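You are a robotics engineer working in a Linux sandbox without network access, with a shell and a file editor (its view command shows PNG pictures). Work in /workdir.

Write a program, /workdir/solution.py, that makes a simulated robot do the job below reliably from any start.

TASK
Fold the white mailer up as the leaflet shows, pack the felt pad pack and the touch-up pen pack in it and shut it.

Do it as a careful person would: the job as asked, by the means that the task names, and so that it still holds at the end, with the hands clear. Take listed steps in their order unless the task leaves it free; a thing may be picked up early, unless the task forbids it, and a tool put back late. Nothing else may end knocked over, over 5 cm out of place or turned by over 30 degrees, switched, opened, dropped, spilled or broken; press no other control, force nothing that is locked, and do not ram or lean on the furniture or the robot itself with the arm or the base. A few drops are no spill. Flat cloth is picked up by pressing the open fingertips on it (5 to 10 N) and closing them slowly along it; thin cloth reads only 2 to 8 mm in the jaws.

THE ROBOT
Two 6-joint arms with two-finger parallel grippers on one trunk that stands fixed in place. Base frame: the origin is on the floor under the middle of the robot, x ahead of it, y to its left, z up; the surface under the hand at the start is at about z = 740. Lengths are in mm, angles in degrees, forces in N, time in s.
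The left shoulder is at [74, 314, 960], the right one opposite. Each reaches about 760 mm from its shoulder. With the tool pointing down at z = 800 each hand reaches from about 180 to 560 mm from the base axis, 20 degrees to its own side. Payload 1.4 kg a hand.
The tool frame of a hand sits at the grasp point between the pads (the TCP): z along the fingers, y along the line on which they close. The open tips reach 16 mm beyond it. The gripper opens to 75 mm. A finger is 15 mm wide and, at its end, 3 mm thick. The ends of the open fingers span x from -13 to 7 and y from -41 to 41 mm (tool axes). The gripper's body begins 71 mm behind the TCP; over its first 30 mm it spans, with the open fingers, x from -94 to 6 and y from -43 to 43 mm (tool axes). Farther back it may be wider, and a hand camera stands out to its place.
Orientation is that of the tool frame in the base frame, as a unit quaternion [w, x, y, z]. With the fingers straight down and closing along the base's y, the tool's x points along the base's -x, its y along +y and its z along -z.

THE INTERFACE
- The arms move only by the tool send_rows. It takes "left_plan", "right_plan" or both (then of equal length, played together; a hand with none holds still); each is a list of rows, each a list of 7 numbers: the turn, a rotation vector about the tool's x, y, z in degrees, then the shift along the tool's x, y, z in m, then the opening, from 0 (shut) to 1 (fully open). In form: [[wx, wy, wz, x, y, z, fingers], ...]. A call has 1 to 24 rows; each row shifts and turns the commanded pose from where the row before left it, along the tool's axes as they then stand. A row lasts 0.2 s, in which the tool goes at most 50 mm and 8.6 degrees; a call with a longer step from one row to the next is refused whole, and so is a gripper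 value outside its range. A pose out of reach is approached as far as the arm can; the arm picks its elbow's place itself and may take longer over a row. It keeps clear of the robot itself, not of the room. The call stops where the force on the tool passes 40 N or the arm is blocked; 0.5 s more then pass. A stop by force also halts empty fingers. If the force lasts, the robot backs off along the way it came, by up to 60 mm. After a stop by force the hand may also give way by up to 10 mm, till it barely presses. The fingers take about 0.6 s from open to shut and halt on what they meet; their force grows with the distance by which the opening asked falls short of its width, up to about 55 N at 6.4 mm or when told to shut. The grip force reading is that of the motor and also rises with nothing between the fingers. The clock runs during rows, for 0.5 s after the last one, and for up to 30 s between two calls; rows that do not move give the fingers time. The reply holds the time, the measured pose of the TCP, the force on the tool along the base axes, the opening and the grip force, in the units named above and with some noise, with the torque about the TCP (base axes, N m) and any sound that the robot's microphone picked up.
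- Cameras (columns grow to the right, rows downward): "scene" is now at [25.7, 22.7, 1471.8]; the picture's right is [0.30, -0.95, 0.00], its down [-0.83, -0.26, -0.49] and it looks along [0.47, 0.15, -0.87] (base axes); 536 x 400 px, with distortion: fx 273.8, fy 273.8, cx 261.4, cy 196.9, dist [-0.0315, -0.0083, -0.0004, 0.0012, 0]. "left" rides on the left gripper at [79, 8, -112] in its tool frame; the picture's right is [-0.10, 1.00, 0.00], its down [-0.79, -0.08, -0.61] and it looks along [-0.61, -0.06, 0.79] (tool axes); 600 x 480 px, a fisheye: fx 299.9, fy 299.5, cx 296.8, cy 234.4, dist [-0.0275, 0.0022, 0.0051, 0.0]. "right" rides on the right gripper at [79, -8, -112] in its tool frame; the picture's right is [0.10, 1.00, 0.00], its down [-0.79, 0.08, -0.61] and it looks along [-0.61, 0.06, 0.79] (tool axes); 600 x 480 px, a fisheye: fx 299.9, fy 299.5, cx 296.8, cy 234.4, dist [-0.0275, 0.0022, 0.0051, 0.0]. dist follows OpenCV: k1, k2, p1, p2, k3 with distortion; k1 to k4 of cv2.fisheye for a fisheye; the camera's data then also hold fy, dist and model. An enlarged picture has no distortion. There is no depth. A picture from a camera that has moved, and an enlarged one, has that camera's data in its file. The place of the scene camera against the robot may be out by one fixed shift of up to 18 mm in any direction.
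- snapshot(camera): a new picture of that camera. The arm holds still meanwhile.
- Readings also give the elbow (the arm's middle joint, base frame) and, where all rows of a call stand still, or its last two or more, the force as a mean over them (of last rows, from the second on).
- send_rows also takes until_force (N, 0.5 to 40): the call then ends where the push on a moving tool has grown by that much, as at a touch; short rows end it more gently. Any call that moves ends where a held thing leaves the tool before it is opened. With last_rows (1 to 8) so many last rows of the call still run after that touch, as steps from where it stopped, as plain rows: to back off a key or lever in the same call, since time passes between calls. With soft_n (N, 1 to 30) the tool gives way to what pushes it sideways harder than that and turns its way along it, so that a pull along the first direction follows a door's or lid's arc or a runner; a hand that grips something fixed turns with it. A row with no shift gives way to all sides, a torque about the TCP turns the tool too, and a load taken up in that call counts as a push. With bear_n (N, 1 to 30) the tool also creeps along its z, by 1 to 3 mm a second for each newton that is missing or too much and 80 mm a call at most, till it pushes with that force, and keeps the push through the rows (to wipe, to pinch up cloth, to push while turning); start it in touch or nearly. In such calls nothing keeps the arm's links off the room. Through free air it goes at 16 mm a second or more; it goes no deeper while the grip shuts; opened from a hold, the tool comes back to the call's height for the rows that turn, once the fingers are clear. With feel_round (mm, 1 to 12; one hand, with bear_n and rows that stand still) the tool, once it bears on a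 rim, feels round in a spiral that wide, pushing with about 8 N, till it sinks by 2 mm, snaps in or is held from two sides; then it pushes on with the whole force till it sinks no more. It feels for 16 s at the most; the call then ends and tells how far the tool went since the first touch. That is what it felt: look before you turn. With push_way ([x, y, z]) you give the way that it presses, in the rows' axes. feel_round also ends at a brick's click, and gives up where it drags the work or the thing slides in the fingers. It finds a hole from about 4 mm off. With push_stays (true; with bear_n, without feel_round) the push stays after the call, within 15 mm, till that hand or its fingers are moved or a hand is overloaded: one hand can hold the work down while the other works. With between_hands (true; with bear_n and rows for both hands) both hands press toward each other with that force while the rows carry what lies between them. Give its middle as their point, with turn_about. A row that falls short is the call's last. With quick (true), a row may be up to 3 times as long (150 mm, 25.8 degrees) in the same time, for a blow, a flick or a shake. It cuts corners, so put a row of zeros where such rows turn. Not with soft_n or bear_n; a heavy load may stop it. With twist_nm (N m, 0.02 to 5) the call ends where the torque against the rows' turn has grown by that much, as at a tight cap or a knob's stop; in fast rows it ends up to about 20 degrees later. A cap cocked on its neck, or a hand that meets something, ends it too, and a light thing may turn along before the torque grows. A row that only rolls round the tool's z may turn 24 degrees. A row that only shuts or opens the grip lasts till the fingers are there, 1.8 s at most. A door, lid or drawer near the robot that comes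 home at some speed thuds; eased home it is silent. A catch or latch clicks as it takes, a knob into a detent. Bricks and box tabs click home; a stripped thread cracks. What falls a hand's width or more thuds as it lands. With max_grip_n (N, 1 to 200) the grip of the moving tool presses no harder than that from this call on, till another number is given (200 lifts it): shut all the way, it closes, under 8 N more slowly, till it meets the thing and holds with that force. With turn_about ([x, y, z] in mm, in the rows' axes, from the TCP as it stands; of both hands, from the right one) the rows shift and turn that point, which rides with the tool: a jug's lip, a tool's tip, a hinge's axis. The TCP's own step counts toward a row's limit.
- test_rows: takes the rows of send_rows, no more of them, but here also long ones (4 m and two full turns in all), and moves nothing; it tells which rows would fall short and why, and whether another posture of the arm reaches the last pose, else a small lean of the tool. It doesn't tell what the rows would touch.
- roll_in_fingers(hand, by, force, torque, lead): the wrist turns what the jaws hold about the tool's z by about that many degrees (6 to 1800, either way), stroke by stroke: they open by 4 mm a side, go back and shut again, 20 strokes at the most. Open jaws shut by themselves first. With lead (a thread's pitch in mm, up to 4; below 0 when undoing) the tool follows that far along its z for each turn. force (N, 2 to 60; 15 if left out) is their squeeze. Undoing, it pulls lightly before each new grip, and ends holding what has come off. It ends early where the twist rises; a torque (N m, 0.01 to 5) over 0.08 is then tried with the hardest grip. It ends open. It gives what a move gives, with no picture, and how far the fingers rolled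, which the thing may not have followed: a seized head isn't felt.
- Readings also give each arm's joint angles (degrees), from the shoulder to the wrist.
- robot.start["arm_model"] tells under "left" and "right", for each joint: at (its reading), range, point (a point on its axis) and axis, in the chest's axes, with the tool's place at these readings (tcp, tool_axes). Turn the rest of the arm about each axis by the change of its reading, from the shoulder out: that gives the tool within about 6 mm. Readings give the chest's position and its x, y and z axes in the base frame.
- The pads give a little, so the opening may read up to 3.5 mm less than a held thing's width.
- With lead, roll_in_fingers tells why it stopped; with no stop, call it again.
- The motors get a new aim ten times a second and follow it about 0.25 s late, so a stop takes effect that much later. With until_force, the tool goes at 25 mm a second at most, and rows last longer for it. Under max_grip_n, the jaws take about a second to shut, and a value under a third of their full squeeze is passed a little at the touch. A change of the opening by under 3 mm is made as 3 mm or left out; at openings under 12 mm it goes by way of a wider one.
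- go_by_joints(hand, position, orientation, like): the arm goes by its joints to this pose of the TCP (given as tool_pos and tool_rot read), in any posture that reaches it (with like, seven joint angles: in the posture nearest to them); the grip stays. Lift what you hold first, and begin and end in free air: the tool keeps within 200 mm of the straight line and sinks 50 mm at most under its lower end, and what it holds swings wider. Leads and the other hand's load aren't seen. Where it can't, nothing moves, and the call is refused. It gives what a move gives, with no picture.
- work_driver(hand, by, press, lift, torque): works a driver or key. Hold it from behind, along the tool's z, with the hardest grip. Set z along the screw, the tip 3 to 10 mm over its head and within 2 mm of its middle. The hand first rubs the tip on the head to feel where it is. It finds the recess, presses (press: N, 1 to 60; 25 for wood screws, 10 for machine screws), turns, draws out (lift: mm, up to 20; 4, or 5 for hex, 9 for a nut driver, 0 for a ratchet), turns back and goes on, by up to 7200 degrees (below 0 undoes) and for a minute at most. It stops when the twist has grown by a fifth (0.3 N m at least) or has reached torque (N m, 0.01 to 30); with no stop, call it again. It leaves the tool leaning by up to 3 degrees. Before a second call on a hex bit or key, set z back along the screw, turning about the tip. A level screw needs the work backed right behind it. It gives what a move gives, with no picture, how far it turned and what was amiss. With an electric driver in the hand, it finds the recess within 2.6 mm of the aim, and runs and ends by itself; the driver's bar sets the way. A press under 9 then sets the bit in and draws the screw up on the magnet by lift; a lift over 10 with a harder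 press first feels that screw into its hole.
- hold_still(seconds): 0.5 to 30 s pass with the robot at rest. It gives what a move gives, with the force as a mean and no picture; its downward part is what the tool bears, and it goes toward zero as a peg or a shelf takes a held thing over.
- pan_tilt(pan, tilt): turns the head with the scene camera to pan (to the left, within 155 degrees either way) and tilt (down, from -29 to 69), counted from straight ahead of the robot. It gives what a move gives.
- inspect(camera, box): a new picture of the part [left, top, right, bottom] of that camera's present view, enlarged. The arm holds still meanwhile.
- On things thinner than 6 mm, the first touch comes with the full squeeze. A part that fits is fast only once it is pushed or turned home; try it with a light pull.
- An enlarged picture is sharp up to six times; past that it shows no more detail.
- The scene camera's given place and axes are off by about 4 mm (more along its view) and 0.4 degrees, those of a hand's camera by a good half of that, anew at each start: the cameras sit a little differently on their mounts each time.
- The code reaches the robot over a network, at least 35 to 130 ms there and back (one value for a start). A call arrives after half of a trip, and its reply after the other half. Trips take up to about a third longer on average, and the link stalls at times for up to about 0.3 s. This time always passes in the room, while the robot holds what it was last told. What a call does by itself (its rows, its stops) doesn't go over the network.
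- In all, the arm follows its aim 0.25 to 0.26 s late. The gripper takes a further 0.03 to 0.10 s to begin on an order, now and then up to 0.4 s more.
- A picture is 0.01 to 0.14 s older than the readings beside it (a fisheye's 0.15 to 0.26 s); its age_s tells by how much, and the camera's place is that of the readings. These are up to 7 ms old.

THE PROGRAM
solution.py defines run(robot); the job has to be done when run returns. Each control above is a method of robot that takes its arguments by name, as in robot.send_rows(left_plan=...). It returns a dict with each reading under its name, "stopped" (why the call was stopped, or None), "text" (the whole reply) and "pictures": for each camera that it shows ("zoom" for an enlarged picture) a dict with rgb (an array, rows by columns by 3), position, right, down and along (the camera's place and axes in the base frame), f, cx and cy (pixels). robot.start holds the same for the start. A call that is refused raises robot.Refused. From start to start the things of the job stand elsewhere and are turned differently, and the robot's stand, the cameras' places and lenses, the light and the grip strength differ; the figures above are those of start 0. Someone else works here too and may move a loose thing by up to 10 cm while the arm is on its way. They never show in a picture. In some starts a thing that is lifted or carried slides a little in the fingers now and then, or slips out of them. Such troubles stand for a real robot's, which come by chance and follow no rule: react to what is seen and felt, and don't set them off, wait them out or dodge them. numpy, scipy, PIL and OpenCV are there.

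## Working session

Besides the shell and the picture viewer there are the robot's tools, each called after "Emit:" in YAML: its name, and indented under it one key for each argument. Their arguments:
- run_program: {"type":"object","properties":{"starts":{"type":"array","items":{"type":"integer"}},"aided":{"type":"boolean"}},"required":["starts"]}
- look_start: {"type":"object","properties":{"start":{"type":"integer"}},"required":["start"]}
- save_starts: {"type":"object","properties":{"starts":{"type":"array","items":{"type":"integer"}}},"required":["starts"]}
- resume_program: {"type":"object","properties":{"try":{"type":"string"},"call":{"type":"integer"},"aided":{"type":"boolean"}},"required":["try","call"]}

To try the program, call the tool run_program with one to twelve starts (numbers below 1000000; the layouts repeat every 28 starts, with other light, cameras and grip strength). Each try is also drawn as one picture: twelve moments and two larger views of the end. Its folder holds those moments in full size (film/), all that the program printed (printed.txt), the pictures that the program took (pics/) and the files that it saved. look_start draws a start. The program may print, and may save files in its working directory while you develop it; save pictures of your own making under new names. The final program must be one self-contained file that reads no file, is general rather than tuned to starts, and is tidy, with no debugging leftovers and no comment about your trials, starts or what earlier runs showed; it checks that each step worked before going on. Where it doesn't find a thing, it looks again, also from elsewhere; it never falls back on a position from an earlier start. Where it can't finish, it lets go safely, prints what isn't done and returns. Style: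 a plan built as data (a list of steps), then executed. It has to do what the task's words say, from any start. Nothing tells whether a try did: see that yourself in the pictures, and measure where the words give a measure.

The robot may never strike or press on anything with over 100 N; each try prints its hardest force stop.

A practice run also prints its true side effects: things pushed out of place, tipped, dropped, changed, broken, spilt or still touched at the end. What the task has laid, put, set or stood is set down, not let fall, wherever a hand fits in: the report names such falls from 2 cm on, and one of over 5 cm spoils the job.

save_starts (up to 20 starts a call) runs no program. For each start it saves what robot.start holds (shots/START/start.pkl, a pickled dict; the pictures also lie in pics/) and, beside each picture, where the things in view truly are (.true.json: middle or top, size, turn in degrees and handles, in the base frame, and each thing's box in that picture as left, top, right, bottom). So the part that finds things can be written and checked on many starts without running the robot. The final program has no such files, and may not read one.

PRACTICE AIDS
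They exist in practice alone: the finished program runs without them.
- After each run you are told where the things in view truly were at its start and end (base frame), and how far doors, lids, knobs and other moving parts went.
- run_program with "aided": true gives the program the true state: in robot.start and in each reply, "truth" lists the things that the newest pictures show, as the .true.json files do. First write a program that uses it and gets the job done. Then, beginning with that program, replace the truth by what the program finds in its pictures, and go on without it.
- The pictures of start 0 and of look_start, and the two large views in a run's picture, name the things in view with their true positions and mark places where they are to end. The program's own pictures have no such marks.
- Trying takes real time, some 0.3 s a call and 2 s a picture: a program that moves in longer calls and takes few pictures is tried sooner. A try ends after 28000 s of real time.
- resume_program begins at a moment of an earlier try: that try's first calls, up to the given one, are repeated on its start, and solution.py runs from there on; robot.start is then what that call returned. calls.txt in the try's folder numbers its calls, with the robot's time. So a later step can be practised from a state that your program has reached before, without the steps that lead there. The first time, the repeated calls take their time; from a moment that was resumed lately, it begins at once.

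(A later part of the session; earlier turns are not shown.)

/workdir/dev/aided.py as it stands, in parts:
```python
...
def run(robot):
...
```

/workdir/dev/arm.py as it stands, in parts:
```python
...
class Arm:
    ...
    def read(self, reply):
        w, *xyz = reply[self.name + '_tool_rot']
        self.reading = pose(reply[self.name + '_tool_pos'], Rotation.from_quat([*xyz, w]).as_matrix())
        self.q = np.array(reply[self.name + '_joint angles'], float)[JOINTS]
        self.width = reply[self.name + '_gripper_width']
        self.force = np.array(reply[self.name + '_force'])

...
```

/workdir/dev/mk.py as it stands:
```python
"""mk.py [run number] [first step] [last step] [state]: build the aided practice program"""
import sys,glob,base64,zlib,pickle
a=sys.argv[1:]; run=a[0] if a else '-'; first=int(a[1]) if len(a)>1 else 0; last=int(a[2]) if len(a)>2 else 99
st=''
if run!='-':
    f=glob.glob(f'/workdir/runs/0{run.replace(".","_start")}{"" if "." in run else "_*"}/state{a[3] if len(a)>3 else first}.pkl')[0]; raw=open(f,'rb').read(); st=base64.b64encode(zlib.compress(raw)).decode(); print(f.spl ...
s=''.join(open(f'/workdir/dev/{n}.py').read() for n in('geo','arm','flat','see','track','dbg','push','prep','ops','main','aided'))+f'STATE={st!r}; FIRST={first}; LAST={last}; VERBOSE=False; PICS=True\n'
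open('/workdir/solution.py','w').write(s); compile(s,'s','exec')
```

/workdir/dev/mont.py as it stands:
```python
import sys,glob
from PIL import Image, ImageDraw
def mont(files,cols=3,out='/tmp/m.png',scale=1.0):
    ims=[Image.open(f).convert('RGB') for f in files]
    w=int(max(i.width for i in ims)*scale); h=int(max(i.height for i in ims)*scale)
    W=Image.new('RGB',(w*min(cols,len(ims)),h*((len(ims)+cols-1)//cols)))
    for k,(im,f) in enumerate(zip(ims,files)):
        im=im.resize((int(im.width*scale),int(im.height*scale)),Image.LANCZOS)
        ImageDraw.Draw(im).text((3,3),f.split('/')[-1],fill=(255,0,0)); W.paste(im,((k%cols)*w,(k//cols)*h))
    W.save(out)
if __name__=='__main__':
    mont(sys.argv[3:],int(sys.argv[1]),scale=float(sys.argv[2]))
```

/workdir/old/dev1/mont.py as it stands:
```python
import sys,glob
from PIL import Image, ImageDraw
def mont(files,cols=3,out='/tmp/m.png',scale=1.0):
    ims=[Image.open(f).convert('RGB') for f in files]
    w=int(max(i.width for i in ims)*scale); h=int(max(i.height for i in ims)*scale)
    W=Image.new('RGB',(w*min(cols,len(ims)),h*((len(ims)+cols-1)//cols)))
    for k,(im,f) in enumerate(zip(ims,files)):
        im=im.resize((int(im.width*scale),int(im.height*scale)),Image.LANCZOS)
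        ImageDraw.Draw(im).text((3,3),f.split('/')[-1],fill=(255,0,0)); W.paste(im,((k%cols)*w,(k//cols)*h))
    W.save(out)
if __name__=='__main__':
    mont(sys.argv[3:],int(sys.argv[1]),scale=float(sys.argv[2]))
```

```bash
cd /workdir; cat dev/ops.py
```

```text
# Where the fingertips set a pack down: x, y, z, how far from its middle they hold it, and their lean away from the lid.
BERTHS = {'felt pad pack': (17, 43, 16, 20, 16), 'pen pack': (-16, 20, 22, 24, 9)}
LOCKED = {'outer': 90, 'top': 81, 'inner': 98, 'front ear': 90, 'back ear': 90}
BACK_CREASE = np.array([51.5, 0, 0])
# Where the fingertips hold the card down: x, y, their azimuth, dip and roll, and their opening.
HOLDS = {'back wall': (103, -10, (-88, 46, 0), 0), 'rear of floor': (22, 52, (-88, 46, 0), 0), 'side of floor': (-5, 76, (-81, 42, 15), 0),
         'flap': (0, 165, (-90, 46, 0), 70), 'tray': (-5, 24, (-60, 52, 0), 0)}
# At these angles of an ear: the azimuth, dip and roll that keep the hand off the wing and the walls.
EAR_TURNS = {'front': ([-30, 30, 90, 150, 176], [-60, -70, -80, -99, -102], [48, 48, 48, 37, 34.5], [0, 0, 0, -3, -12]),
             'back': ([-35, 60, 90, 120, 176], [-42, -70, -70, -70, -52], [32, 32, 32, 28, 24], [-92] * 5)}


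def swung(panel, deg, point):
    """Where a point of the flat blank gets to when this panel's crease is folded."""
    return at(hinge(*PANELS[panel][1:3], deg), point)


class Job(Bench):
    """Poses and forces are written for the left hand, in the mailer's frame; the right hand mirrors them."""

    def __init__(self, robot):
        super().__init__(robot)
        self.holds, self.tries = {self.left: None, self.right: None}, 0
        self.folds, self.loose, self.locked, self.packed = dict.fromkeys(PANELS, 0.), {}, set(), set()

    def slack(self):
        """The creases that may give a little while others are worked on."""
        folds = self.folds
        walls = [wall for wall in ('front', 'back') if folds[wall] > 20 and len(self.locked) < 2]
        sides = [f'{side} {wall} ear' for side in HANDS for wall in walls] + ['left wing', 'right wing', 'lid'] * bool(folds['back'] > 42)
        return walls + [name for name in sides if folds[name] < 60] + ['tuck'] * bool(folds['tuck'] > 30 or 'lid' in self.holds.values())

    def look(self, **loose):
        """See where the mailer lies and how far its creases are folded."""
        self.box, self.folds = self.eyes.mailer(self.box, self.folds, self.slack(), loose or self.loose)
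        self.locked = {side for side in self.locked if self.folds[side + ' outer'] > 82}
        for side in self.locked:
            self.folds.update({f'{side} {name}': angle for name, angle in LOCKED.items()})
        if len(self.locked) == 2:
            self.folds.update(front=89.5, back=89.5)

    def way(self, arm, point, R, spot=END, push=(0, 0, 0), grip=None, **expect):
        """The waypoint at which this spot of the hand lies at this point."""
        M = MIRROR if arm.side < 0 else np.eye(4)
        T = self.box @ M @ pose(point - R @ spot, R) @ M
        return T, grip, list((self.box @ M)[:3, :3] @ push), {k.replace('_', ' ').replace('my', arm.name): v for k, v in expect.items()}

    def sweep(self, arm, way, start, end, force, most, stride=18):
        """Push a panel round its crease, never far ahead of it, and the harder the more the fingertip lags."""
        angles = np.arange(start - 10, end + 20, 2.)
        tips = np.array([at(way(a)[0], END) for a in angles])
        reached, tired = start, 0
        while reached < end - 3 and tired < 3:
            aim = min(reached + stride, end + 4)
            self.go(arm, (way(aim)[0], way(aim - 10, force=force)[2], way(aim)[3]), speed=7, rest=1)
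            before, reached = reached, angles[np.linalg.norm(tips - at(arm.now, END), axis=1).argmin()]
            tired += force >= most and reached < before + 4
            force = np.clip(force + np.clip(.13 * (aim - reached), -1, 2), 1, most)
        return reached

    def stand_by(self, arm):
        return self.way(arm, [-60, 230, 130], tool(-60, 55))

    def leave(self, arm, opening=None, rise=12):
        """Let go, draw the hand back along its fingers and take it to the side of the mailer."""
        self.go(arm, [0, 0, 0], opening, speed=14)
        T = raised(arm.goal, rise)
        _, y, z = at(inv(self.box) @ T, END)
        back = np.clip(min((105 - z) / -T[2, 2], 240 - y * arm.side), 0, 130)
        self.go(arm, T, T @ pose([0, 0, -back]), speed=14)
        self.go(arm, self.stand_by(arm), speed=25)
        self.rig.anchor(arm)
        self.holds[arm] = None

    def press(self, arm, name):
        """Hold the card down with the shut fingers, and see where it then lies."""
        other = self.other(arm)
        for each in (arm, other) if name == 'tray' else (arm,):
            if self.holds[each]:
                self.leave(each)
        x, y, angles, opening = HOLDS[name]
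        R = tool(*angles)
        T, _, push, _ = self.way(arm, [x, y, CARD / 2], R, lowest(R, opening), (0, 0, -24))
        self.holds[arm] = name
        self.go(arm, (raised(T, 25) @ pose([0, 0, -100]), opening), raised(T, 25))
        self.go(arm, T, push, speed=8, rest=1)
        self.log('held')
        if name != 'back wall':
            self.folds['floor'] = 0
        if self.holds[other]:
            self.leave(other)
        self.look()

    def hold(self, arm, name):
        """Hold the mailer down. If it has been pushed off its place, draw it back under the fingertips."""
        if self.holds[arm] != name:
            self.press(arm, name)
        for _ in range(3):
            off = gap(self.box, self.place)[0]
            if name == 'flap' or np.linalg.norm(off) < 14:
                return
            push = list(arm.push)
            self.go(arm, [0, 0, -8], (pose(off) @ arm.goal, list(2.5 * unit(off) - 8 * Z)), speed=5, rest=2)
            moved = (at(arm.now, END) - at(arm.goal, END)) * (X + Y)
            self.go(arm, (pose(moved) @ arm.goal, [0, 0, -8]), push, rest=1)
            self.box = pose(off + moved) @ self.box
            self.log('drawn')
            self.look()

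    def tilt_floor(self, arm):
        """Push the front edge toward the back crease till it rises: the floor stays a little tilted."""
        lean = rot(Y, -6 - 2 * self.tries) @ tool(-90, 62)
        spot = lowest(lean, OPENING)

        def edge(a, radius, force, **expect):
            tilt = hinge(BACK_CREASE, Y, a)
            return self.way(arm, at(tilt, [51.5 - radius, 45, -1.4]), lean, spot, tilt[:3, :3] @ [force, 0, min(1, a / 10)],
                            tilt=expect.get('tilt', a))
        self.go(arm, self.way(arm, [-120, 45, 70], lean, spot, grip=OPENING), self.way(arm, [-119, 45, 9], lean, spot), rest=2)
        self.sight(arm)
        self.press(self.other(arm), 'back wall')
        self.go(arm, self.way(arm, [-113, 45, -1.4], lean, spot), [0, 0, -7], speed=4, rest=1)
        self.go(arm, self.way(arm, [-109, 45, -1.4], lean, spot, (12, 0, -7)), speed=1, rest=1)
        self.log('pushed', arm)
        for a in (0, 1, 2, 4):
            self.go(arm, edge(a, 160.5, 8.5), speed=7, rest=1)
        self.log('edge', arm)
        self.go(arm, *[edge(a, 160.5, 8.5) for a in (6, 10, 16, 22, 27)], speed=7)
        self.log('V', True)
        self.go(arm, *[edge(a, 160.5, 6) for a in (20, 12)], edge(9, 172, 0, tilt=5), speed=7)
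        self.log('off', True)

    def front_way(self, arm, a, r=46, force=0., lean=None, opening=40, **expect):
        lean = np.interp(a, [95, 125], [25, 5]) if lean is None else lean
        return self.way(arm, swung('front', a, [-51.5 - r, 62, -1.5]), rot(Y, -lean) @ tool(-90, 62),
                        (6, -opening / 2, TIP), rot(Y, a) @ [0, 0, force], opening, **expect)

    def raise_front(self, arm):
        """Tilt the floor about the back crease, pinch the front wall and keep it up while the floor goes down."""
        def ramp(a, radius, opening=56, z=0, **expect):
            return self.way(arm, at(hinge(BACK_CREASE, Y, a), [51.5 - radius, 55, z - 1.5]), rot(Y, -30) @ tool(-90, 62),
                            (6, -opening / 2, TIP), grip=opening, **expect)

        def pinch(a, tilt=0., force=0., **expect):
            crease = at(hinge(BACK_CREASE, Y, tilt), [-51.5, 55, 0])
            return self.way(arm, crease + rot(Y, a) @ [-36, 0, 0], rot(Y, a - 90) @ tool(-90, 62), (6, 0, TIP),
                            (0, 0, -force), 0, tilt=tilt, front=a - tilt, **expect)
        self.travel({each: self.stand_by(each)[0] for each in self.holds})
        if self.folds['back'] + self.folds['floor'] < 8:
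            self.tilt_floor(arm)
        else:
            self.press(self.other(arm), 'back wall')
            self.go(arm, ramp(7, 190, z=90))
        self.go(arm, ramp(7, 176), ramp(2, 170), ramp(2.2, 154, tilt=6), speed=6)
        self.log('in')
        self.go(arm, *[ramp(a, *along(a, [5, 30, 58], [151, 148, 139], [56, 44, 16]), tilt=a + (60 - a) / 10)
                       for a in (*range(5, 54, 8), 58)], speed=8, rest=2)
        self.go(arm, pinch(59, 59), speed=4, rest=4)
        self.log('pinch', True)
        self.go(arm, *[pinch(a, a) for a in (70, 80, 88)], speed=8, rest=10)
        self.log('V', True)
        self.go(arm, *[pinch(max(a, 60), a) for a in (75, 60, 48)], speed=9)
        self.leave(self.other(arm))
        self.go(arm, *[pinch(60, tilt, 2, back=41) for tilt in range(40, -1, -10)], speed=9, rest=1)
        self.go(arm, *[pinch(a, 0, 3) for a in (70, 80, 90, 100, 106)], speed=6, rest=1)
        self.log('up', True)
        self.press(self.other(arm), 'rear of floor')
        self.go(arm, self.front_way(arm, 100, 40, lean=-10, opening=20), *[self.front_way(arm, a, front=max(a, 56)) for a in range(90, 39, -10)], speed=8)
        self.leave(arm)

    def push_front(self, arm):
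        """Card springs back, so a wall is first laid almost onto the floor and kept there a while."""
        self.hold(self.other(arm), 'rear of floor')
        start, end = self.folds['front'] - 14, 152
        self.go(arm, self.front_way(arm, start + 15, 125), self.front_way(arm, start, 80), self.front_way(arm, start))
        self.go(arm, *[self.front_way(arm, a, force=np.interp(a, [start, 100, 136, 152], [0, 3, 3.5, 7]), front=max(a, start + 14))
                       for a in np.linspace(start, end, 12)], speed=6, rest=3)
        self.log('front', True)
        self.rig.dwell(30)
        self.log('front')
        self.go(arm, *[self.front_way(arm, a, front=max(a, 85)) for a in np.linspace(end, 60, 10)], speed=8)
        self.leave(arm)

    def push_back(self, hold, end):
        """The same for the back wall, with the left hand's fingers laid behind the lid."""
        def peg(a, force=0., y=None, **expect):
            y = y or np.interp(a, [35, 70], [98, 68])
            r = np.interp(a, [60, 100, 140], [110, 105, 48])
            az, dip, below = along(a, [10, 90, 165], [-65, -85, -75], [24, 24, 35], [9 + (122 - min(y, 98)) * .8, 8, 8])
            return self.way(L, swung('back', a, [51.5 + r, y, -below]), tool(az + max(y - 98, 0) / 5, dip, -90), END, rot(Y, -a) @ [0, 0, force], 0, **expect)
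        L = self.left
        self.hold(self.right, hold)
        start = max(self.folds['back'] - 14, 18)
        self.go(L, self.way(L, [30, 200, 110], tool(-75, 45, -45), grip=0), raised(peg(start + 20, y=185)[0], 10), peg(start, y=160))
        self.go(L, peg(start), speed=12)
        self.log('under')
        self.go(L, *[peg(a, 1.5, back=np.clip(a, self.folds['back'], 151)) for a in np.linspace(start, end, 14)], speed=11, rest=2)
        self.log('back', True)
        if end > 140:
            self.go(L, peg(end, 6), rest=2)
        self.rig.dwell(30 if end > 140 else 10)
        self.log('back')
        self.go(L, *[peg(a, back=max(a, .55 * end)) for a in np.linspace(end, .4 * end - 2, 10)], speed=12)
        self.leave(L, rise=0)

    def spread_wing(self, arm):
        """A wing that leans in would catch the side flap, so pinch it and twist it back."""
        def wing(a, opening=0):
            point = at(self.frame('left wing', left_wing=a), [176, 117, 0])
            return self.way(arm, point, rot(Z, a) @ tool(-90, 54), grip=opening, my_wing=a)
        self.hold(self.other(arm), 'flap' if self.holds[self.other(arm)] == 'flap' else 'tray')
        start = self.folds[arm.name + ' wing']
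        self.go(arm, (wing(start)[0] @ pose([0, 0, -65]), 44))
        self.go(arm, wing(start, 44), wing(start), speed=12, rest=2, max_grip_n=30)
        self.go(arm, *[wing(a) for a in np.linspace(start, -17 - 6 * self.tries, 5)], speed=5, rest=5)
        self.log('spread', True)
        self.go(arm, wing(0), speed=5)
        self.leave(arm, 44)

    def fold_ear(self, arm, wall):
        """Lay an ear against the inside of its wall, from where it springs back to square."""
        name, end = f'{arm.name} {wall} ear', 1 if wall == 'back' else -1

        def ear(a, r=37., force=0., ear=None):
            point = swung(wall, self.folds[wall], swung(f'left {wall} ear', a, [end * 67.5, 89.5 + r, -7]))
            point[2] = 16
            R = tool(*along(a, *EAR_TURNS[wall]))
            return self.way(arm, point, R, END, rot(Z, end * a) @ [-end * force, 0, 0], 0, **{name: max(a - 4, start + 20) if ear is None else ear})
        self.hold(self.other(arm), 'tray')
        start = self.folds[name] - 20
        self.go(arm, (ear(start, 70)[0] @ pose([0, 0, -80]), 0))
        self.go(arm, ear(start, 70), ear(start), speed=10, rest=1)
        self.log('at')
        self.go(arm, *[ear(a, force=1.5 + self.tries) for a in np.linspace(start, 180, 11)], speed=8, rest=3)
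        self.log('ear', True)
        self.rig.dwell(1 + 10 * self.tries)
        self.go(arm, *[ear(a, ear=max(a - 4, 92)) for a in range(160, 59, -20)], speed=10)
        self.log('off')
        self.leave(arm)

    def square_wall(self, arm, wall):
        """Pinch an ear and press it down onto the floor, which stands its wall upright."""
        end, dip, follow = (1, 41, 1) if wall == 'back' else (-1, 66, -.5)

        def ear(a, opening=0, force=0., back=0.):
            F = self.frame(f'left {wall} ear', **{wall: a, f'left {wall} ear': 96})
            R = rot(Y, follow * (93 - a)) @ tool(0, dip)
            return self.way(arm, at(F, [end * 84, 119, 0]) - back * R[:, 2], R, END, (0, 0, -force), opening, **{wall: a})
        for each in self.holds:
            if self.holds[each]:
                self.leave(each)
        start = self.folds[wall]
        self.go(arm, self.way(arm, [-60, 150, 130], tool(-25, 58), grip=34), ear(start, 34, back=65))
        self.go(arm, ear(start, 34), ear(start), speed=10, rest=3, max_grip_n=25)
        self.log('pinched', True)
        self.go(arm, *[ear(a, force=5) for a in np.linspace(start, 93, 4)], ear(93, force=11 + 3 * self.tries), speed=4, rest=4)
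        self.log('pressed', True)
        self.rig.dwell(3 + 10 * self.tries)
        self.go(arm, ear(90), ear(90, 30), ear(90, 30, back=65), speed=10)
        self.go(arm, self.way(arm, [-60, 150, 130], tool(-25, 58)), self.stand_by(arm), max_grip_n=200)

    def flap_way(self, arm, y, z, lean, opening=0, finger=0, force=(0, 0), x=-8, **expect):
        """finger: 1 for the outer fingertip, -1 for the inner one, 0 for the middle between them"""
        return self.way(arm, [x, y, z], rot(X, -lean) @ tool(0, 64), (6, finger * opening / 2, TIP), (0, *force), opening, **expect)

    def lift_flap(self, arm):
        """Push a side flap's edge toward its creases and carry it up, so that it stays off the table."""
        def edge(y, z, force=(0, 0), **expect):
            return self.flap_way(arm, y, z, 6 + 8 * (self.tries % 3), OPENING, 1, force, -25, **expect)

        def bent(a, force=9.5):
            _, y, z = rot(X, a) @ [0, 61, -1.4]
            return edge(152 + y, z, (rot(X, .85 * a) @ [0, -force, 0])[1:], my_top=a)
        self.hold(self.other(arm), 'tray')
        self.go(arm, self.flap_way(arm, 215, 120, 20), edge(228, 50))
        self.go(arm, edge(222, 10), rest=1)
        self.go(arm, edge(218, -1.4), edge(218, -1.4, (0, -6)), speed=4, rest=2)
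        self.go(arm, edge(213, -1.4, (-10, -6)), speed=2, rest=3)
        self.go(arm, edge(213, -1.4, (-10, -16)), rest=2)
        self.log('touch', arm)
        self.go(arm, edge(213, -1.4, (-9.5, -1)), rest=2)
        for a in (0, 2, 4, 8, 12):
            self.go(arm, bent(a), speed=5, rest=1)
        self.log('edge', arm)
        self.go(arm, *map(bent, (16, 22, 28, 36, 44, 52, 60, 68, 74)), speed=5, rest=1)
        self.log('lift', arm)
        self.go(arm, bent(60, 3), bent(48, 0), edge(225, 50, my_top=20), speed=6)
        self.go(arm, edge(262, 62), self.flap_way(arm, 262, 62, 30), speed=14)

    def roll_flap(self, arm):
        def peg(a, r, lean, force=0., **expect):
            _, y, z = swung('left outer', a, [0, 93 + r, 0])
            return self.flap_way(arm, y, z, lean, force=(rot(X, a) @ [0, 0, force])[1:], **expect)
        self.go(arm, self.flap_way(arm, 245, 45, 30), self.flap_way(arm, 228, 9, 58), self.flap_way(arm, 180, 7, 58, my_top=45), speed=12)
        self.log('under')
        self.go(arm, *[peg(a, 80, np.interp(a, [10, 100], [58, 45]), 1.5, my_outer=a - 8) for a in range(15, 96, 10)], speed=8, rest=1)
        self.log('up', True)
        self.go(arm, self.flap_way(arm, 72, 78, 28, force=(-2, -1), my_outer=90, my_top=50), self.flap_way(arm, 72, 78, 26, 46, -1, (-2, -1)), speed=5, rest=1)
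        self.log('open')
        self.go(arm, self.flap_way(arm, 60, 70, 20, 52, -1, (-1.5, -2), my_top=75), self.flap_way(arm, 53, 59, 14, 52, -1, (0, -3), my_top=90), speed=5, rest=1)
        self.log('over', True)
        self.go(arm, self.flap_way(arm, 53, 46, 10, 48, -1, (0, -3), my_inner=22), self.flap_way(arm, 58, 32, 6, 39, -1, (0, -2), my_inner=45),
                self.flap_way(arm, 68, 22, 3, 27, -1, (0, -1), my_inner=65), speed=4, rest=1)
        self.log('down', True)
        self.go(arm, self.flap_way(arm, 86, 22, 0, 0, my_inner=90), rest=2, max_grip_n=25)
        self.log('pinch')
        for lean, pull in ((12, 4), (18, 6), (24, 8), (24, 10)):
            self.go(arm, self.flap_way(arm, 88, 25, lean, 0, force=(0, pull)), rest=2)
            self.log('rock')
            self.go(arm, self.flap_way(arm, 89, 24, 0, 0, force=(0, pull)), rest=3)
            self.log('pull')
            if arm.width < 12:
                break
        self.rig.heard.clear()
        for force in (16, 24, 30):
            self.go(arm, self.flap_way(arm, 88, 22, 0, 0, force=(0, -force)), rest=3)
            self.log('push')
            if 'click' in self.rig.heard:
                self.locked.add(arm.name)
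                break
        self.go(arm, [0, 0, 0])
        self.go(arm, self.flap_way(arm, 89, 20, 0, 30), self.flap_way(arm, 89, 85, 0, 30), speed=10, rest=1)
        self.leave(arm)

    def withdraw(self):
        """Take both hands off the mailer and out of the head camera's view."""
        for arm in self.holds:
            if self.holds[arm]:
                self.leave(arm)
        self.clear_view()

    def pack_in(self, name, arm):
        """Set a pack on the floor of the tray, clear of where the wings and the tuck will come down."""
        (x, y, z, offset, lean), width = BERTHS[name], PACKS[name][1]

        def over(x, y, z, lean=lean, opening=0):
            return self.way(arm, [x, y, z], rot(Y, -lean) @ tool(-90, 70), (0, -opening / 2, TIP))[0]

        def ways(pack):
            for grasp in grasps(pack, 70, offset):
                for extra in (0, -360 * arm.side):
                    yield carried(grasp, beside[:3, 3] * (X + Y) + grasp[:3, 3] * Z, gap(grasp, beside)[1][2] + extra, 9)
        beside = over(-15, 215, 22, 0)
        self.withdraw()
        if self.tries:
            self.see_packs()
        if name in self.packed:
            return
        way = self.take(arm, name, ways)
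        self.carry(arm, name, *[raised(T, 18) for T in way])
        self.carry(arm, name, over(-15, 215, 86, 4), over(-12, y + 10, 86, 6), over(x / 2 - 8, y, 58, lean / 2 + 3), over(x - 3, y, 38))
        self.log('in')
        self.carry(arm, name, over(x - 2, y, z + 9), over(x, y, z), speed=4)
        self.log('set', True)
        self.set_grip(arm, width + 7)
        if name == 'felt pad pack':
            # The pack has tipped flat, so the front fingertip can slide it to the back wall and make room for the other.
            self.go(arm, *[(over(x, y - offset, 12, 19, opening), opening) for x, opening in ((-9, 50), (10, 35), (2, 35))], speed=5)
            self.log('shove', True)
        self.go(arm, over(x - lean / 4, y, 42), speed=8, max_grip_n=200)
        self.go(arm, over(-12, y, 70, 8), over(-15, y + 40, 100, 6), over(-30, 215, 120, 0), speed=10)
        self.look()
        self.see_packs()

    def see_packs(self):
        """Note which packs lie in the tray."""
        view = self.eyes.zoom(at(self.box, CUBE * [150, 230, 120]))
        outlines = {name: spot_packed(view, self.box, name) for name in PACKS}
        self.packed = {name: outline for name, outline in outlines.items() if outline is not None}
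        self.log(' '.join(f'{name[:3]} {P.min(0)}..{P.max(0)}' for name, P in self.packed.items()))

    def frame(self, panel, **folds):
        return panel_poses(np.eye(4), {**self.folds, **{k.replace('_', ' '): v for k, v in folds.items()}})[panel]

    def flap_height(self, side):
        return at(self.frame(side + ' inner'), [0, 213 if side == 'left' else -213, 0])[2]

    def is_shut(self):
        """Whether the lid lies level, with the tuck inside the front wall."""
        return self.folds['lid'] >= 86 and at(self.frame('tuck'), [240, 0, 0])[0] > -54

    def hold_wall(self, arm):
        def wall(y, z, opening, force=0.):
            return self.way(arm, [-51.5, y, z], tool(-90, 31), (6, 0, TIP), (0, 0, -force), opening)
        if self.holds[self.other(arm)]:
            self.let_go(self.other(arm))
            self.look()
        if self.holds[arm] != 'front wall':
            self.holds[arm] = 'front wall'
            self.go(arm, wall(150, 120, 24), wall(90, 85, 24), wall(52, 46, 24), speed=14)
            self.go(arm, wall(52, 46, 0), wall(52, 46, 0, 3), rest=3, max_grip_n=40)
            self.log('hold')
            self.look()

    def hold_lid(self, arm):
        def lid(y, u, opening, force=0., az=-90, dip=26):
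            F = self.frame('lid')
            return self.way(arm, at(F, [109.5 + u, y, 0]), F[:3, :3] @ rot(Y, 90) @ tool(az, dip), (6, 0, TIP), (0, 0, -force), opening)
        if self.holds[arm] != 'lid':
            self.travel({each: self.way(each, [-20, 200, 150], tool(-80, 45))[0] for each in self.holds})
            self.holds[arm] = 'lid'
            self.go(arm, self.way(arm, [-10, 175, 125], tool(-80, 38)), lid(150, 56, 50, az=-83, dip=32), lid(110, 40, 50, az=-86, dip=29),
                    lid(64, 22, 44), speed=16)
            self.go(arm, lid(64, 22, 0), lid(64, 22, 0, 4), rest=3, max_grip_n=45)
            self.log('hold')
            self.look()

    def let_go(self, arm):
        """Open the fingers that pinch the lid or the front wall, and draw them back."""
        lid, self.holds[arm] = self.holds[arm] == 'lid', None
        self.go(arm, [0, 0, 0], 44 if lid else 24, speed=14)
        self.go(arm, nudge(arm.goal @ pose([0, 0, -85 if lid else -70]), [0, 0, 0, 0, 0, 6 * arm.side * lid]), speed=14)

    def fold_tuck(self, arm):
        self.hold_lid(self.other(arm))

        def tuck(a, s=None, force=0., y=15, tuck=None):
            s = s or np.interp(a, [90, 150], [45, 39])
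            F = self.frame('tuck', tuck=a)
            R = tool(*along(a, [-20, 40, 90, 160], [-78, -80, -80, -68], [34, 38, 48, 50]))
            return self.way(arm, at(F, [208.4 + s, y, -6]), R, END, F[:3, 2] * force, 0, tuck=max(a - 6, 0) if tuck is None else tuck)
        start = self.folds['tuck'] - 8
        self.go(arm, self.way(arm, [20, 150, 195], tool(-76, 34), grip=0), tuck(start - 18, y=95), tuck(start - 18))
        self.go(arm, tuck(start, force=1), speed=7)
        self.sweep(arm, tuck, start, 165, 4, 10)
        self.log('tuck', True)
        if self.tries:
            self.rig.dwell(10 * self.tries)
        self.go(arm, *[tuck(a, tuck=max(a - 6, 80)) for a in range(140, 59, -20)], tuck(50, 60, tuck=80), speed=10)

    def fold_wing(self, arm):
        def wing(a, d=36, force=0., wing=None):
            F = self.frame('left wing', left_wing=a)
            R = tool(*along(a, [0, 170], [-76, -45], [28, 24], [0, 40]))
            return self.way(arm, at(F, [109.5 + 40, 81 + d, -7]), R, END, F[:3, 2] * force, 0, my_wing=max(a - 8, 0) if wing is None else wing)
        (self.hold_lid if arm is self.right else self.hold_wall)(self.other(arm))
        start = self.folds[arm.name + ' wing'] - 22
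        self.go(arm, self.way(arm, [15, 175, 145], tool(-76, 38), grip=0), wing(start, 75), wing(start))
        self.sweep(arm, wing, start, 178, 2, 7, 26)
        self.rig.dwell(5 + 15 * self.tries)
        self.log('wing')
        self.go(arm, *[wing(a, force=1, wing=a - 8) for a in range(160, 99, -20)], wing(80, wing=90), speed=6)
        self.log('back')
        self.go(arm, wing(60, wing=90), wing(60, 80, wing=90), speed=8)

    def recover(self):
        """After a mishap, take both hands off whatever they touch."""
        for arm in self.holds:
            if arm in self.taken and arm.width > 15:
                self.put_back(arm)
            elif self.box is not None and np.linalg.norm(at(arm.now, END) - self.box[:3, 3]) < 270:
                self.leave(arm, 30 if arm.grip < arm.width - 1.5 else None)
            self.holds[arm] = None
        if self.calibrations > 1:
            self.look()

    def wedge(self, arm, lid, tuck, slack, force, lift=0.):
        """The front fingertip on the tuck, and the rear finger behind the corner between tuck and lid."""
        s, lean = along(lid, [0, 17, 30, 70], [40, 40, 38, 22], [6, 22, 25, 25])
        F = self.frame('lid', lid=lid)
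        front, R = at(self.frame('tuck', lid=lid, tuck=tuck), [208.4 + s, 20, -1.5]), rot(Y, -lean)
        to_corner = (at(F, [209.9, 20, -1.5]) - front) @ R[:, 0]
        to_lid = (at(inv(F), front)[2] + 1.5) / -(F[:3, 2] @ R[:, 0])
        opening = min(max(to_corner, to_lid) + slack, OPENING)
        return self.way(arm, front + lift * R[:, 2], R @ tool(-90, np.interp(tuck, [60, 100], [48, 56])), (6, -opening / 2, TIP),
                        (0, 0, -force), opening, lid=lid, tuck=tuck)

    def tuck_in(self, arm):
        """Bring the lid down with its corner wedged between the fingers, which keeps the tuck bent till it is inside."""
        holder = self.other(arm)
        if self.folds['lid'] < 15:
            self.hold_wall(holder)
        lid, tuck = self.folds['lid'], self.folds['tuck']
        self.go(arm, self.way(arm, [-10, 140, 175], tool(-80, 42)), self.way(arm, [25 - lid, 110, 190], tool(-90, 42), grip=52))
        self.go(arm, self.wedge(arm, lid, tuck - 10, 12, 0, 14), rest=1)
        self.go(arm, *[self.wedge(arm, lid, a, *along(a, [85, 115], [12, 2], [1, 2])) for a in np.linspace(tuck - 10, 115, 5)], speed=5, rest=1)
        self.log('wedge')
        aim = lid
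        for _ in range(7):
            aims = np.linspace(aim, min(aim + 22, 73), 4)[1:]
            self.go(arm, *[self.wedge(arm, a, 115, 1, 2.5) for a in aims], speed=6, rest=1)
            self.log('lid %d' % aims[-1])
            if self.holds[holder] and aims[-1] > 15:
                self.let_go(holder)
            self.look(lid=range(int(lid) - 12, int(aims[-1]) + 14, 3), tuck=range(95, 141, 9))
            lid = self.folds['lid']
            aim = min(aims[-1], lid + 4)
            if aims[-1] > 72 and lid > 60:
                return
            if np.linalg.norm(gap(self.box, self.place)[0]) > 60:
                break
        raise Trouble('the lid does not follow the fingers')

    def shut_lid(self, arm):
        """Press the lid home with the rear fingertip, which stays where it lay in the wedge."""
        def top(lid, force, lean=5., lift=0.):
            point = at(self.frame('lid', lid=lid), [109.5 + u, 20, -1.5]) + lift * Z
            return self.way(arm, point, rot(Y, -lean) @ tool(-90, 58), (6, 30, TIP), (0, 0, -force), 60, lid=lid, tuck=200 - lid * 1.22)
        lid, u = self.folds['lid'], 72
        if lid < 64:
            self.tuck_in(arm)
            lid = self.folds['lid']
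            tip = at(inv(self.box @ self.frame('lid')) @ arm.now, [6, arm.side * arm.width / 2, TIP])
            u = np.clip(tip[0] - 109.5, 55, 80)
        else:
            self.go(arm, self.way(arm, [-30, 120, 140], tool(-85, 50), grip=60), top(lid, 0, lift=25))
        self.go(arm, top(lid + 3, 3, 15), speed=4, rest=2)
        self.log('open u=%d' % u)
        self.look(lid=range(55, 93, 3), tuck=range(70, 121, 10))
        tip = at(inv(self.box @ self.frame('lid')) @ arm.now, [6, arm.side * arm.width / 2, TIP])
        u = np.clip(tip[0] - 109.5, 50, 85)
        self.go(arm, top(max(lid, 82), 3, 10), top(90, 4), speed=4, rest=2)
        self.log('down', True)
        self.go(arm, top(90, min(26 + 4 * self.tries, 36)), rest=4)
        self.log('press')
        self.go(arm, top(90, 0), top(90, 0, lift=12), speed=4)
        self.log('ease')
        for each in (arm, self.other(arm)):
            self.leave(each)
```

```bash
cd /workdir; sed -i "s#/workdir/runs/0{run.replace(\".\",\"_start\")}#/workdir/runs/{run.split(\".\")[0].zfill(3)}{\"_start\"+run.split(\".\")[1] if \".\" in run else \"\"}#" dev/mk.py; cat dev/mk.py | sed -n 6p; cat dev/pics.py; python dev/mk.py 93.13 18 19; cat dev/aided.py
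```

```text
    f=glob.glob(f'/workdir/runs/{run.split(".")[0].zfill(3)}{"_start"+run.split(".")[1] if "." in run else ""}{"" if "." in run else "_*"}/state{a[3] if len(a)>3 else first}.pkl')[0]; raw=open(f,'rb').read(); st=base64.b64encode(zlib.compress(raw)).decode(); print(f.split('/')[-2],'call',pickle.loads(raw)['calls'])
"""pics.py run call [call..] [s:scale]: montage of recorded zooms"""
import sys,glob,pickle
from mont import mont
def load(run):
    d=glob.glob(f'/workdir/runs/0{run.replace(".","_start")}{"" if "." in run else "_*"}')[0]; D=pickle.load(open(d+'/data.pkl','rb')); F=sorted(glob.glob(d+'/pics/*_zoom.png'),key=lambda f:int(f.split('/')[-1].split('_')[0]))
    for e,f in zip(D[::-1],F[::-1]): e['file']=f
    return D
if __name__=='__main__':
    D=load(sys.argv[1]); a=[v for v in sys.argv[2:] if ':' not in v]; s=float(([v[2:] for v in sys.argv if v[:2]=='s:']+[.7])[0])
    if not a: print([(e['call'],e['tag'][:6]) for e in D])
    else: mont([min(D,key=lambda e:abs(e['call']-int(c)))['file'] for c in a],3,scale=s)
093_start13 call 265


# ================================================================ practice only: the truth is logged, never used
DATA,LOG,SEEN=[],[],{}
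def _record(job,tag):
    r=job.rig.reply; th=truth(r); job.true_folds.update({k:t['now'] for k,t in th.items() if 'now' in t}); job.true=true_box(r,job.true)
    DATA.append(dict(call=job.rig.calls,step=job.step,tag=tag,folds=dict(job.true_folds),seen=[k for k in th if k in PANELS],box=job.gauge@job.true,prior=(job.box,dict(job.folds)),levelling=job.eyes.levelling,wood=job.eyes.whole.wood,
        arms={n:(a.true_chain(a.q),a.width) for n,a in job.rig.arms.items()},packs={k:(t['centre'],t['yaw'],t.get('tilt')) for k,t in th.items() if k[-4:]=='pack'},gauge=job.gauge,slack=job.slack(),loose=job.asked))
    pickle.dump(DATA,open('data.pkl','wb'))
_zoom=Eyes.zoom
def _zoomed(self,*a,**k):
    v=_zoom(self,*a,**k)
    if AIDED and JOB.step>5: _record(JOB,JOB.tag)
    return v
Eyes.zoom=_zoomed
def _log(self,tag,pic=False):
    if tag[:2]=='==':
        LOG.append(f'{tag} ({self.step}) call {self.rig.calls}')
        if self.tries: print('again',self.step)
        return
    if isinstance(pic,Arm):
        a=pic; pic=False; N=inv(self.box)@a.now; w=a.width/2
        tag+=f" tip {at(N,[6,w*a.side,TIP]).round(1)} F{a.force.round()}"
        if VERBOSE: self.rig.snapshot(a)
    if (pic and PICS or tag[:7]=='trouble') and self.step>5:
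        self.tag=tag; self.eyes.zoom(np.concatenate([at(T,o[1,:,:3]) for T,o in zip(panel_poses(self.box,{**self.folds,**self.true_folds}).values(),FACES)]))
    o=' '.join(f"{a.name[0]}{at(inv(self.box)@a.now,END).round().astype(int)}w{a.width:.0f}" for a in self.rig.moved if at(a.now,END)[2]<920 and self.box is not None)
    LOG.append(f"  {self.rig.calls} {tag}: {news(self)} | {o}"); open('log.txt','w').write('\n'.join(LOG))
def news(self):
    now=fine(self.rig.reply).split(); seen=SEEN.copy(); SEEN.update({re.match('[a-z]+=|.',w).group():w for w in now})
    return ' '.join(w for w in now if w not in seen.values())
_play=Rig.play
def _played(self,plans,**k):
    self.moved=list(plans); return _play(self,plans,**k)
Rig.play=_played
def short(k): return ''.join(w[0] for w in k.split()) if ' ' in k else k
def brief(f): return ' '.join(f"{short(k)}={v:.0f}" for k,v in f.items() if abs(v)>1.5)
_look=Job.look
def _looked(self,**loose):
    self.tag,self.asked='look',loose or self.loose; free=[*self.slack(),*self.asked]; _look(self,**loose); o=''
    if AIDED:
        d,w=gap(self.gauge@self.true,self.box); bad=[k for k in free if k in DATA[-1]['seen'] and abs(self.folds[k]-self.true_folds[k])>{'front':3,'back':4,'lid':8,'outer':5,'top':99,'inner':99,'tuck':25}.get(k.split()[-1],9)]
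        if bad or np.abs(d).max()>3.5 or abs(w[2])>1.2: o=f" OFF {np.r_[d[:2],w[2]]} "+' '.join(f'{short(k)}={self.true_folds[k]:.0f}' for k in bad)
    LOG.append(f'  {self.rig.calls} look {self.box[:2,3]} {heading(self.box):.1f} q{self.eyes.agreement:.2f} {brief({k:self.folds[k] for k in free})}{o}')
Job.log,Job.look,Job.tag,Job.asked=_log,_looked,'',{}
_find=Bench.find_blank
def _found(self,level=False):
    _find(self,level)
    if AIDED: self.true=true_box(self.rig.reply); self.gauge=self.box@inv(self.true)
    LOG.append(f'  blank {self.box[:2,3]} {heading(self.box):.1f}')
Bench.find_blank=_found
_pack=Bench.find_pack
def _packed(self,n,a):
    T=_pack(self,n,a); LOG.append(f'  {n} {T[:2,3]} {heading(T):.0f}'); return T
Bench.find_pack=_packed
_sight=Bench.sight
def _sighted(self,a,**k):
    self.rig.settle(); N=a.now; ok=_sight(self,a,**k); LOG.append(f'  sight {a.name} {ok} {gap(N,a.now)[0]} {gap(N,a.now)[1]}'); return ok
Bench.sight=_sighted
_call=Rig.call
def _counted(self,c,**k):
    self.calls+=1; r=_call(self,c,**k)
    extra={k for k in set(r)-KNOWN if not any(w in k for w in('stops so far','stopped in','joints allow','mean force','times; it','taken'))}
    if extra or r.get('stopped'): LOG.append(f"    {self.calls} {({k:str(r[k])[:80] for k in extra})} {r.get('stopped')}")
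    return r
KNOWN={h+k for h in HANDS for k in('_tool_pos','_tool_rot','_force','_moment','_gripper_width','_grasp_force','_joint angles','_elbow')}|{'time','text','stopped','pictures','truth','chest position','chest axes','head pan, tilt'}
Rig.call=_counted; Rig.calls=0; Rig.moved=[]
def dump(job):
    e=job.eyes
    return {'arms':{n:a.__dict__ for n,a in job.rig.arms.items()},'job':{k:v for k,v in job.__dict__.items() if k not in('rig','left','right','eyes','holds','taken')},
            'holds':{a.name:v for a,v in job.holds.items()},'eyes':e and ({k:v for k,v in e.whole.pic.items() if k!='rgb'},e.levelling,e.whole.wood,(e.scenery*15).round().astype('u1')),'calls':job.rig.calls}
def restore(robot,st):
    job=Job.__new__(Job); rig=job.rig=Rig.__new__(Rig); rig.robot=robot; rig.reply=robot.start; rig.arms={}; rig.heard=set(); rig.moved=[]
    for n,d in st['arms'].items(): rig.arms[n]=Arm.__new__(Arm); rig.arms[n].__dict__.update(d)
    job.left=rig.left=rig.arms['left']; job.right=rig.right=rig.arms['right']; job.__dict__.update({'taken':{},**st['job']}); rig.calls=st['calls']
    job.holds={a:st.get('holds',{}).get(n) for n,a in rig.arms.items()}
    e=job.eyes=Eyes.__new__(Eyes); pic,e.levelling,wood,sc=st['eyes']; e.scenery=sc/np.float32(15); e.rig=rig; e.whole=e.view({**pic,'rgb':np.full((400,536,3),200,'u1')},wood)
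    return job
def run(robot):
    global JOB,AIDED
    AIDED='truth' in robot.start
    if STATE: job=restore(robot,pickle.loads(zlib.decompress(base64.b64decode(STATE))))
    else: job=Job(robot); job.true_folds={}
    JOB=job
    try:
        for k,step in list(enumerate(PLAN))[FIRST:LAST]:
            pickle.dump(dump(job),open(f'state{k}.pkl','wb')); job.step=k
            if not carry_out(job,step): print('NOT DONE',k,step.title); break
            if k==0: LOG.append(f'  edge {job.edge} leaflet {job.leaflet} place {job.place[:2,3]}')
        else: pickle.dump(dump(job),open(f'state{k+1}.pkl','wb'))
    finally: open('log.txt','w').write('\n'.join(LOG))
    print('end call',job.rig.calls,'looks off:',sum('OFF' in l for l in LOG),brief(job.true_folds or job.folds))
```

```bash
cd /workdir; python - <<'E'
s=open('dev/pics.py').read()
s=s.replace('''f'/workdir/runs/0{run.replace(".","_start")}{"" if "." in run else "_*"}\'''','''f'/workdir/runs/{run.split(".")[0].zfill(3)}{"_start"+run.split(".")[1] if "." in run else "_*"}\'''')
open('dev/pics.py','w').write(s)
E
sed -n 5p dev/pics.py
```

```text
    d=glob.glob(f'/workdir/runs/{run.split(".")[0].zfill(3)}{"_start"+run.split(".")[1] if "." in run else "_*"}')[0]; D=pickle.load(open(d+'/data.pkl','rb')); F=sorted(glob.glob(d+'/pics/*_zoom.png'),key=lambda f:int(f.split('/')[-1].split('_')[0]))
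```

Emit:
resume_program:
  try: "093_start13"
  call: 265
  aided: true

```text
start 13: the program ran to its end; ended at 755 s after 33 calls; force stops 0; side effects: ck box is still touched; picture: runs/098_start13/film.png
truly, at the start (base frame, mm): white mailer middle [454.0, 77.0, 741.0], turned -79.0 degrees; felt pad pack middle [354.0, -207.0, 748.0], turned 121.0 degrees; white mailer inside top [458.0, 77.0, 743.0], turned -79.0 degrees; touch-up pen pack middle [402.0, 353.0, 748.0], turned -169.0 degrees; white mailer right front ear middle [397.0, -49.0, 741.0], turned to -0.0 degrees (shut 90.0, open 0.0); white mailer front wall middle [375.0, 62.0, 741.0], turned to 0.0 degrees (shut 90.0, open 0.0); white mailer left front ear middle [355.0, 172.0, 741.0], turned to -0.0 degrees (shut 90.0, open 0.0); white mailer left inner wall middle [419.0, 260.0, 741.0], turned to -0.0 degrees (shut 90.0, open 0.0); white mailer left wall top middle [424.0, 229.0, 741.0], turned to -0.0 degrees (shut 90.0, open 0.0); white mailer right outer wall middle [477.0, -44.0, 741.0], turned to -0.0 degrees (shut 90.0, open 0.0); white mailer left outer wall middle [431.0, 197.0, 741.0], turned to -0.0 degrees (shut 90.0, open 0.0); white mailer right wall top middle [483.0, -75.0, 741.0], turned to -0.0 degrees (shut 90.0, open 0.0); white mailer right inner wall middle [489.0, -106.0, 741.0], turned to -0.0 degrees (shut 90.0, open 0.0); white mailer left back ear middle [510.0, 202.0, 741.0], turned to 0.0 degrees (shut 90.0, open 0.0); white mailer right back ear middle [553.0, -19.0, 741.0], turned to 0.0 degrees (shut 90.0, open 0.0); white mailer back wall middle [533.0, 92.0, 741.0], turned to -0.0 degrees (shut 90.0, open 0.0)
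truly, at the end (base frame, mm): white mailer middle [431.0, 120.0, 741.0], turned -90.0 degrees; felt pad pack middle [400.0, -278.0, 748.0], turned 121.0 degrees; white mailer inside top [435.0, 120.0, 743.0], turned -90.0 degrees; touch-up pen pack middle [404.0, 497.0, 748.0], turned -167.0 degrees; white mailer front wall middle [377.0, 120.0, 770.0], turned to 86.1 degrees (shut 90.0, open 0.0); white mailer left front ear middle [399.0, 210.0, 771.0], turned to 90.3 degrees (shut 90.0, open 0.0); white mailer left back ear middle [460.0, 210.0, 770.0], turned to 90.9 degrees (shut 90.0, open 0.0); white mailer back wall middle [483.0, 121.0, 771.0], turned to 87.8 degrees (shut 90.0, open 0.0); white mailer left outer wall middle [430.0, 243.0, 742.0], turned to 0.7 degrees (shut 90.0, open 0.0); white mailer lid middle [485.0, 121.0, 849.0], turned to 0.9 degrees (shut 90.0, open 0.0); white mailer right inner wall middle [431.0, -65.0, 750.0], turned to 0.2 degrees (shut 90.0, open 0.0); white mailer right front ear middle [400.0, 33.0, 771.0], turned to 96.5 degrees (shut 90.0, open 0.0); white mailer left wall top middle [430.0, 275.0, 742.0], turned to -0.0 degrees (shut 90.0, open 0.0); white mailer right back ear middle [461.0, 33.0, 770.0], turned to 96.5 degrees (shut 90.0, open 0.0); white mailer left lid wing middle [485.0, 224.0, 850.0], turned to 0.0 degrees (shut 90.0, open 0.0); white mailer right wall top middle [431.0, -34.0, 742.0], turned to 13.1 degrees (shut 90.0, open 0.0)
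truly, parts that move: white mailer right front ear turns from 90 (shut) to 0 (open) degrees: -0 at the start, -21.2 to 172 on the way, 96.5 at the end; white mailer front wall turns from 90 (shut) to 0 (open) degrees: 0 at the start, 0 to 143.9 on the way, 86.1 at the end; white mailer left front ear turns from 90 (shut) to 0 (open) degrees: -0 at the start, -21.2 to 172 on the way, 90.3 at the end; white mailer left inner wall turns from 90 (shut) to 0 (open) degrees: -0 at the start, -0 to -0 on the way, 0 at the end; white mailer left wall top turns from 90 (shut) to 0 (open) degrees: -0 at the start, -0 to -0 on the way, -0 at the end; white mailer right outer wall turns from 90 (shut) to 0 (open) degrees: -0 at the start, -0 to 11.6 on the way, 0 at the end; white mailer left outer wall turns from 90 (shut) to 0 (open) degrees: -0 at the start, -0 to 1.3 on the way, 0.7 at the end; white mailer right wall top turns from 90 (shut) to 0 (open) degrees: -0 at the start, -0.3 to 34.3 on the way, 13.1 at the end
again 18
end call 298 looks off: 0 back=88 front=86 rfe=96 rbe=96 lbe=91 rt=13 lfe=90
```

```bash
cd /workdir; cat runs/098_start13/log.txt; echo; grep -n -A40 'lift the right flap try 0' runs/093_start13/log.txt | head -50
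```

```text
== lift the right flap try 0 (18) call 265
  267 held: back=88 front=86 lbe=91 lfe=90 rbe=96 rfe=97 @431,120,741 y0 t0 | l[-11  24   0]w0
  268 look [438.5 107.5] 0.2 q0.90 front=87 back=88 ro=2
  273 touch tip [ -31.9 -208.7   -3.2] F[ 0. -4.  9.]:  | r[ -27 -172    4]w75
  279 edge tip [ -30.3 -206.6   12.2] F[-0. -6. -0.]: ri=4 ro=3 rt=4 | r[ -25 -170   19]w75
  280 lift tip [ -33.5 -165.7   53.1] F[-1. -2. -0.]: ri=-2 rt=5 | r[ -28 -129   60]w75
  283 look [438.3 107.7] 0.2 q0.91 front=87 back=87 lid=2 rt=3 ri=-2 ro=2
== lift the right flap try 1 (18) call 283
  288 touch tip [ -33.6 -208.3   -3. ] F[ 2. -2. 11.]: rfe=96 rt=4 | r[ -28 -173    9]w75
  294 edge tip [ -31.9 -205.5   11.7] F[-1. -6. -1.]: ri=4 rt=11 | r[ -26 -170   24]w75
  295 lift tip [ -34.7 -178.    53.7] F[-0. -3.  2.]: ri=14 ro=12 rt=34 | r[ -29 -142   64]w75
  298 look [438.  108.2] 0.1 q0.91 front=87 back=87 lid=2 rt=4 ri=2 ro=6
116:== lift the right flap try 0 (18) call 265
117-  267 held: back=88 lbe=91 @431,120,741 y0 | l[-12  25   0]w0
118-  268 look [438.7 107.5] 0.3 q0.90 front=87 back=88
119-  272 touch tips [ -31.5 -133.1    8.3] [ -31.  -207.4   -1.2] F[ 1. -5.  2.]:  | r[ -26 -171    6]w75
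120-  278 edge tips [ -31.  -131.8   22.1] [ -30.6 -206.2   13. ] F[ 0. -6. -1.]: ri=4 ro=2 rt=5 | r[ -25 -169   20]w75
121-  279 lift tips [-34.5 -90.9  64.4] [ -33.8 -165.1   54.4] F[-0. -2.  0.]:  | r[ -29 -128   62]w75
122-  282 look [438.3 107.6] 0.3 q0.89 front=87 back=87 lid=2 rt=-3 ro=3
123-== lift the right flap try 1 (18) call 282
124-  286 touch tips [ -32.9 -135.3   19.3] [ -32.3 -207.6   -0.2] F[ 0. -7.  0.]: rfe=96 | r[ -27 -172   12]w75
125-  292 edge tips [ -31.7 -134.1   31.8] [ -31.7 -206.4   12.3] F[-1. -6. -0.]: ri=5 rt=7 | r[ -26 -171   24]w75
126-  293 lift tips [-35.8 -95.9  72.5] [ -35.5 -168.5   54. ] F[-1. -1. -0.]:  | r[ -30 -133   66]w75
127-  296 look [438.5 107.8] 0.2 q0.89 front=86 back=87 lid=2 rt=2 ri=-2 ro=2
128-== lift the right flap try 2 (18) call 296
129-  300 touch tips [ -33.7 -139.5   27.4] [ -33.3 -208.6   -1.5] F[-2. -6.  3.]:  | r[ -28 -175   15]w75
130-  306 edge tips [ -32.5 -137.7   40.1] [ -32.5 -206.9   11.4] F[-2. -6. -0.]: ri=4 | r[ -27 -173   28]w75
131-  307 lift tips [ -38.  -102.6   79.4] [ -37.8 -172.1   52.4] F[ 0. -0.  0.]: rt=2 | r[ -32 -138   68]w75
132-  310 look [438.5 107.9] 0.2 q0.89 front=86 back=87 lid=2 rt=2 ri=-2 ro=2
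133-== lift the right flap try 3 (18) call 310
134-  314 touch tips [ -31.9 -132.9    7.9] [ -31.5 -207.2   -1.8] F[-2. -7.  2.]:  | r[ -26 -170    5]w75
135-  320 edge tips [ -31.  -131.7   20.5] [ -30.8 -206.1   11.4] F[-0. -5. -0.]: rt=7 @431,121,741 | r[ -25 -169   18]w75
136-  321 lift tips [-34.3 -99.1  60.8] [ -33.8 -173.7   53.7] F[-0. -4.  1.]: ri=13 ro=8 rt=45 | r[ -29 -137   60]w75
137-  324 look [438.1 108.3] 0.1 q0.89 front=87 back=87 lid=2 rt=11 ri=2 ro=6
138-== roll the right flap over try 0 (19) call 324
139-  325 under: ri=3 ro=3 rt=24 | r[  -3 -184    9]w0
140-  327 up: ri=5 ro=81 rt=33 | r[ -2 -87  86]w0
141-  328 open: rbe=97 ri=8 ro=91 rt=37 | r[ -3 -90  76]w46
142-  330 over: ri=11 rt=76 | r[ -3 -80  57]w52
143-  332 down: front=87 rbe=94 rfe=93 ri=52 ro=90 rt=98 | r[ -1 -80  27]w28
144-  333 pinch: front=86 rbe=89 rfe=89 ri=65 ro=89 rt=96 | r[ -2 -82  28]w20
145-  334 rock: ri=95 rt=76 @431,120,741 | r[  0 -87  30]w15
146-  335 pull: rbe=90 rfe=90 ri=110 ro=90 rt=70 @430,120,741 | r[ -2 -88  31]w9
147-  336 push: rfe=89 ri=101 rt=79 | r[ -4 -91  25]w9
148-    337 {'heard': 'click'} None
149-  337 push: front=88 rfe=90 ri=95 rt=86 | r[ -7 -93  21]w9
150-  343 look [437.5 108.3] -0.2 q0.88 front=90 back=88 ro=90 rt=81 ri=98
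151-== lift the left flap try 0 (20) call 343
152-  348 held: rbe=89 rfe=89 ri=94 @431,120,741 | r[-10 -31  -4]w0
153-  349 look [438.1 108.8] -0.3 q0.91 front=90 back=88 lt=-2
154-  353 touch tips [-26.6 209.7  -2.7] [-27.6 135.4   6.3] F[-2.  6.  9.]:  | l[-22 173   4]w75
155-  359 edge tips [-26.  207.1   8.8] [-26.3 132.8  18.1] F[ 1.  7. -0.]: li=3 lo=3 lt=3 | l[-21 170  16]w75
156-  360 lift tips [-36.7 166.4  50.5] [-37.3  92.1  59.8] F[ 1.  1. -2.]: li=14 lo=11 lt=47 | l[-31 130  58]w75
```

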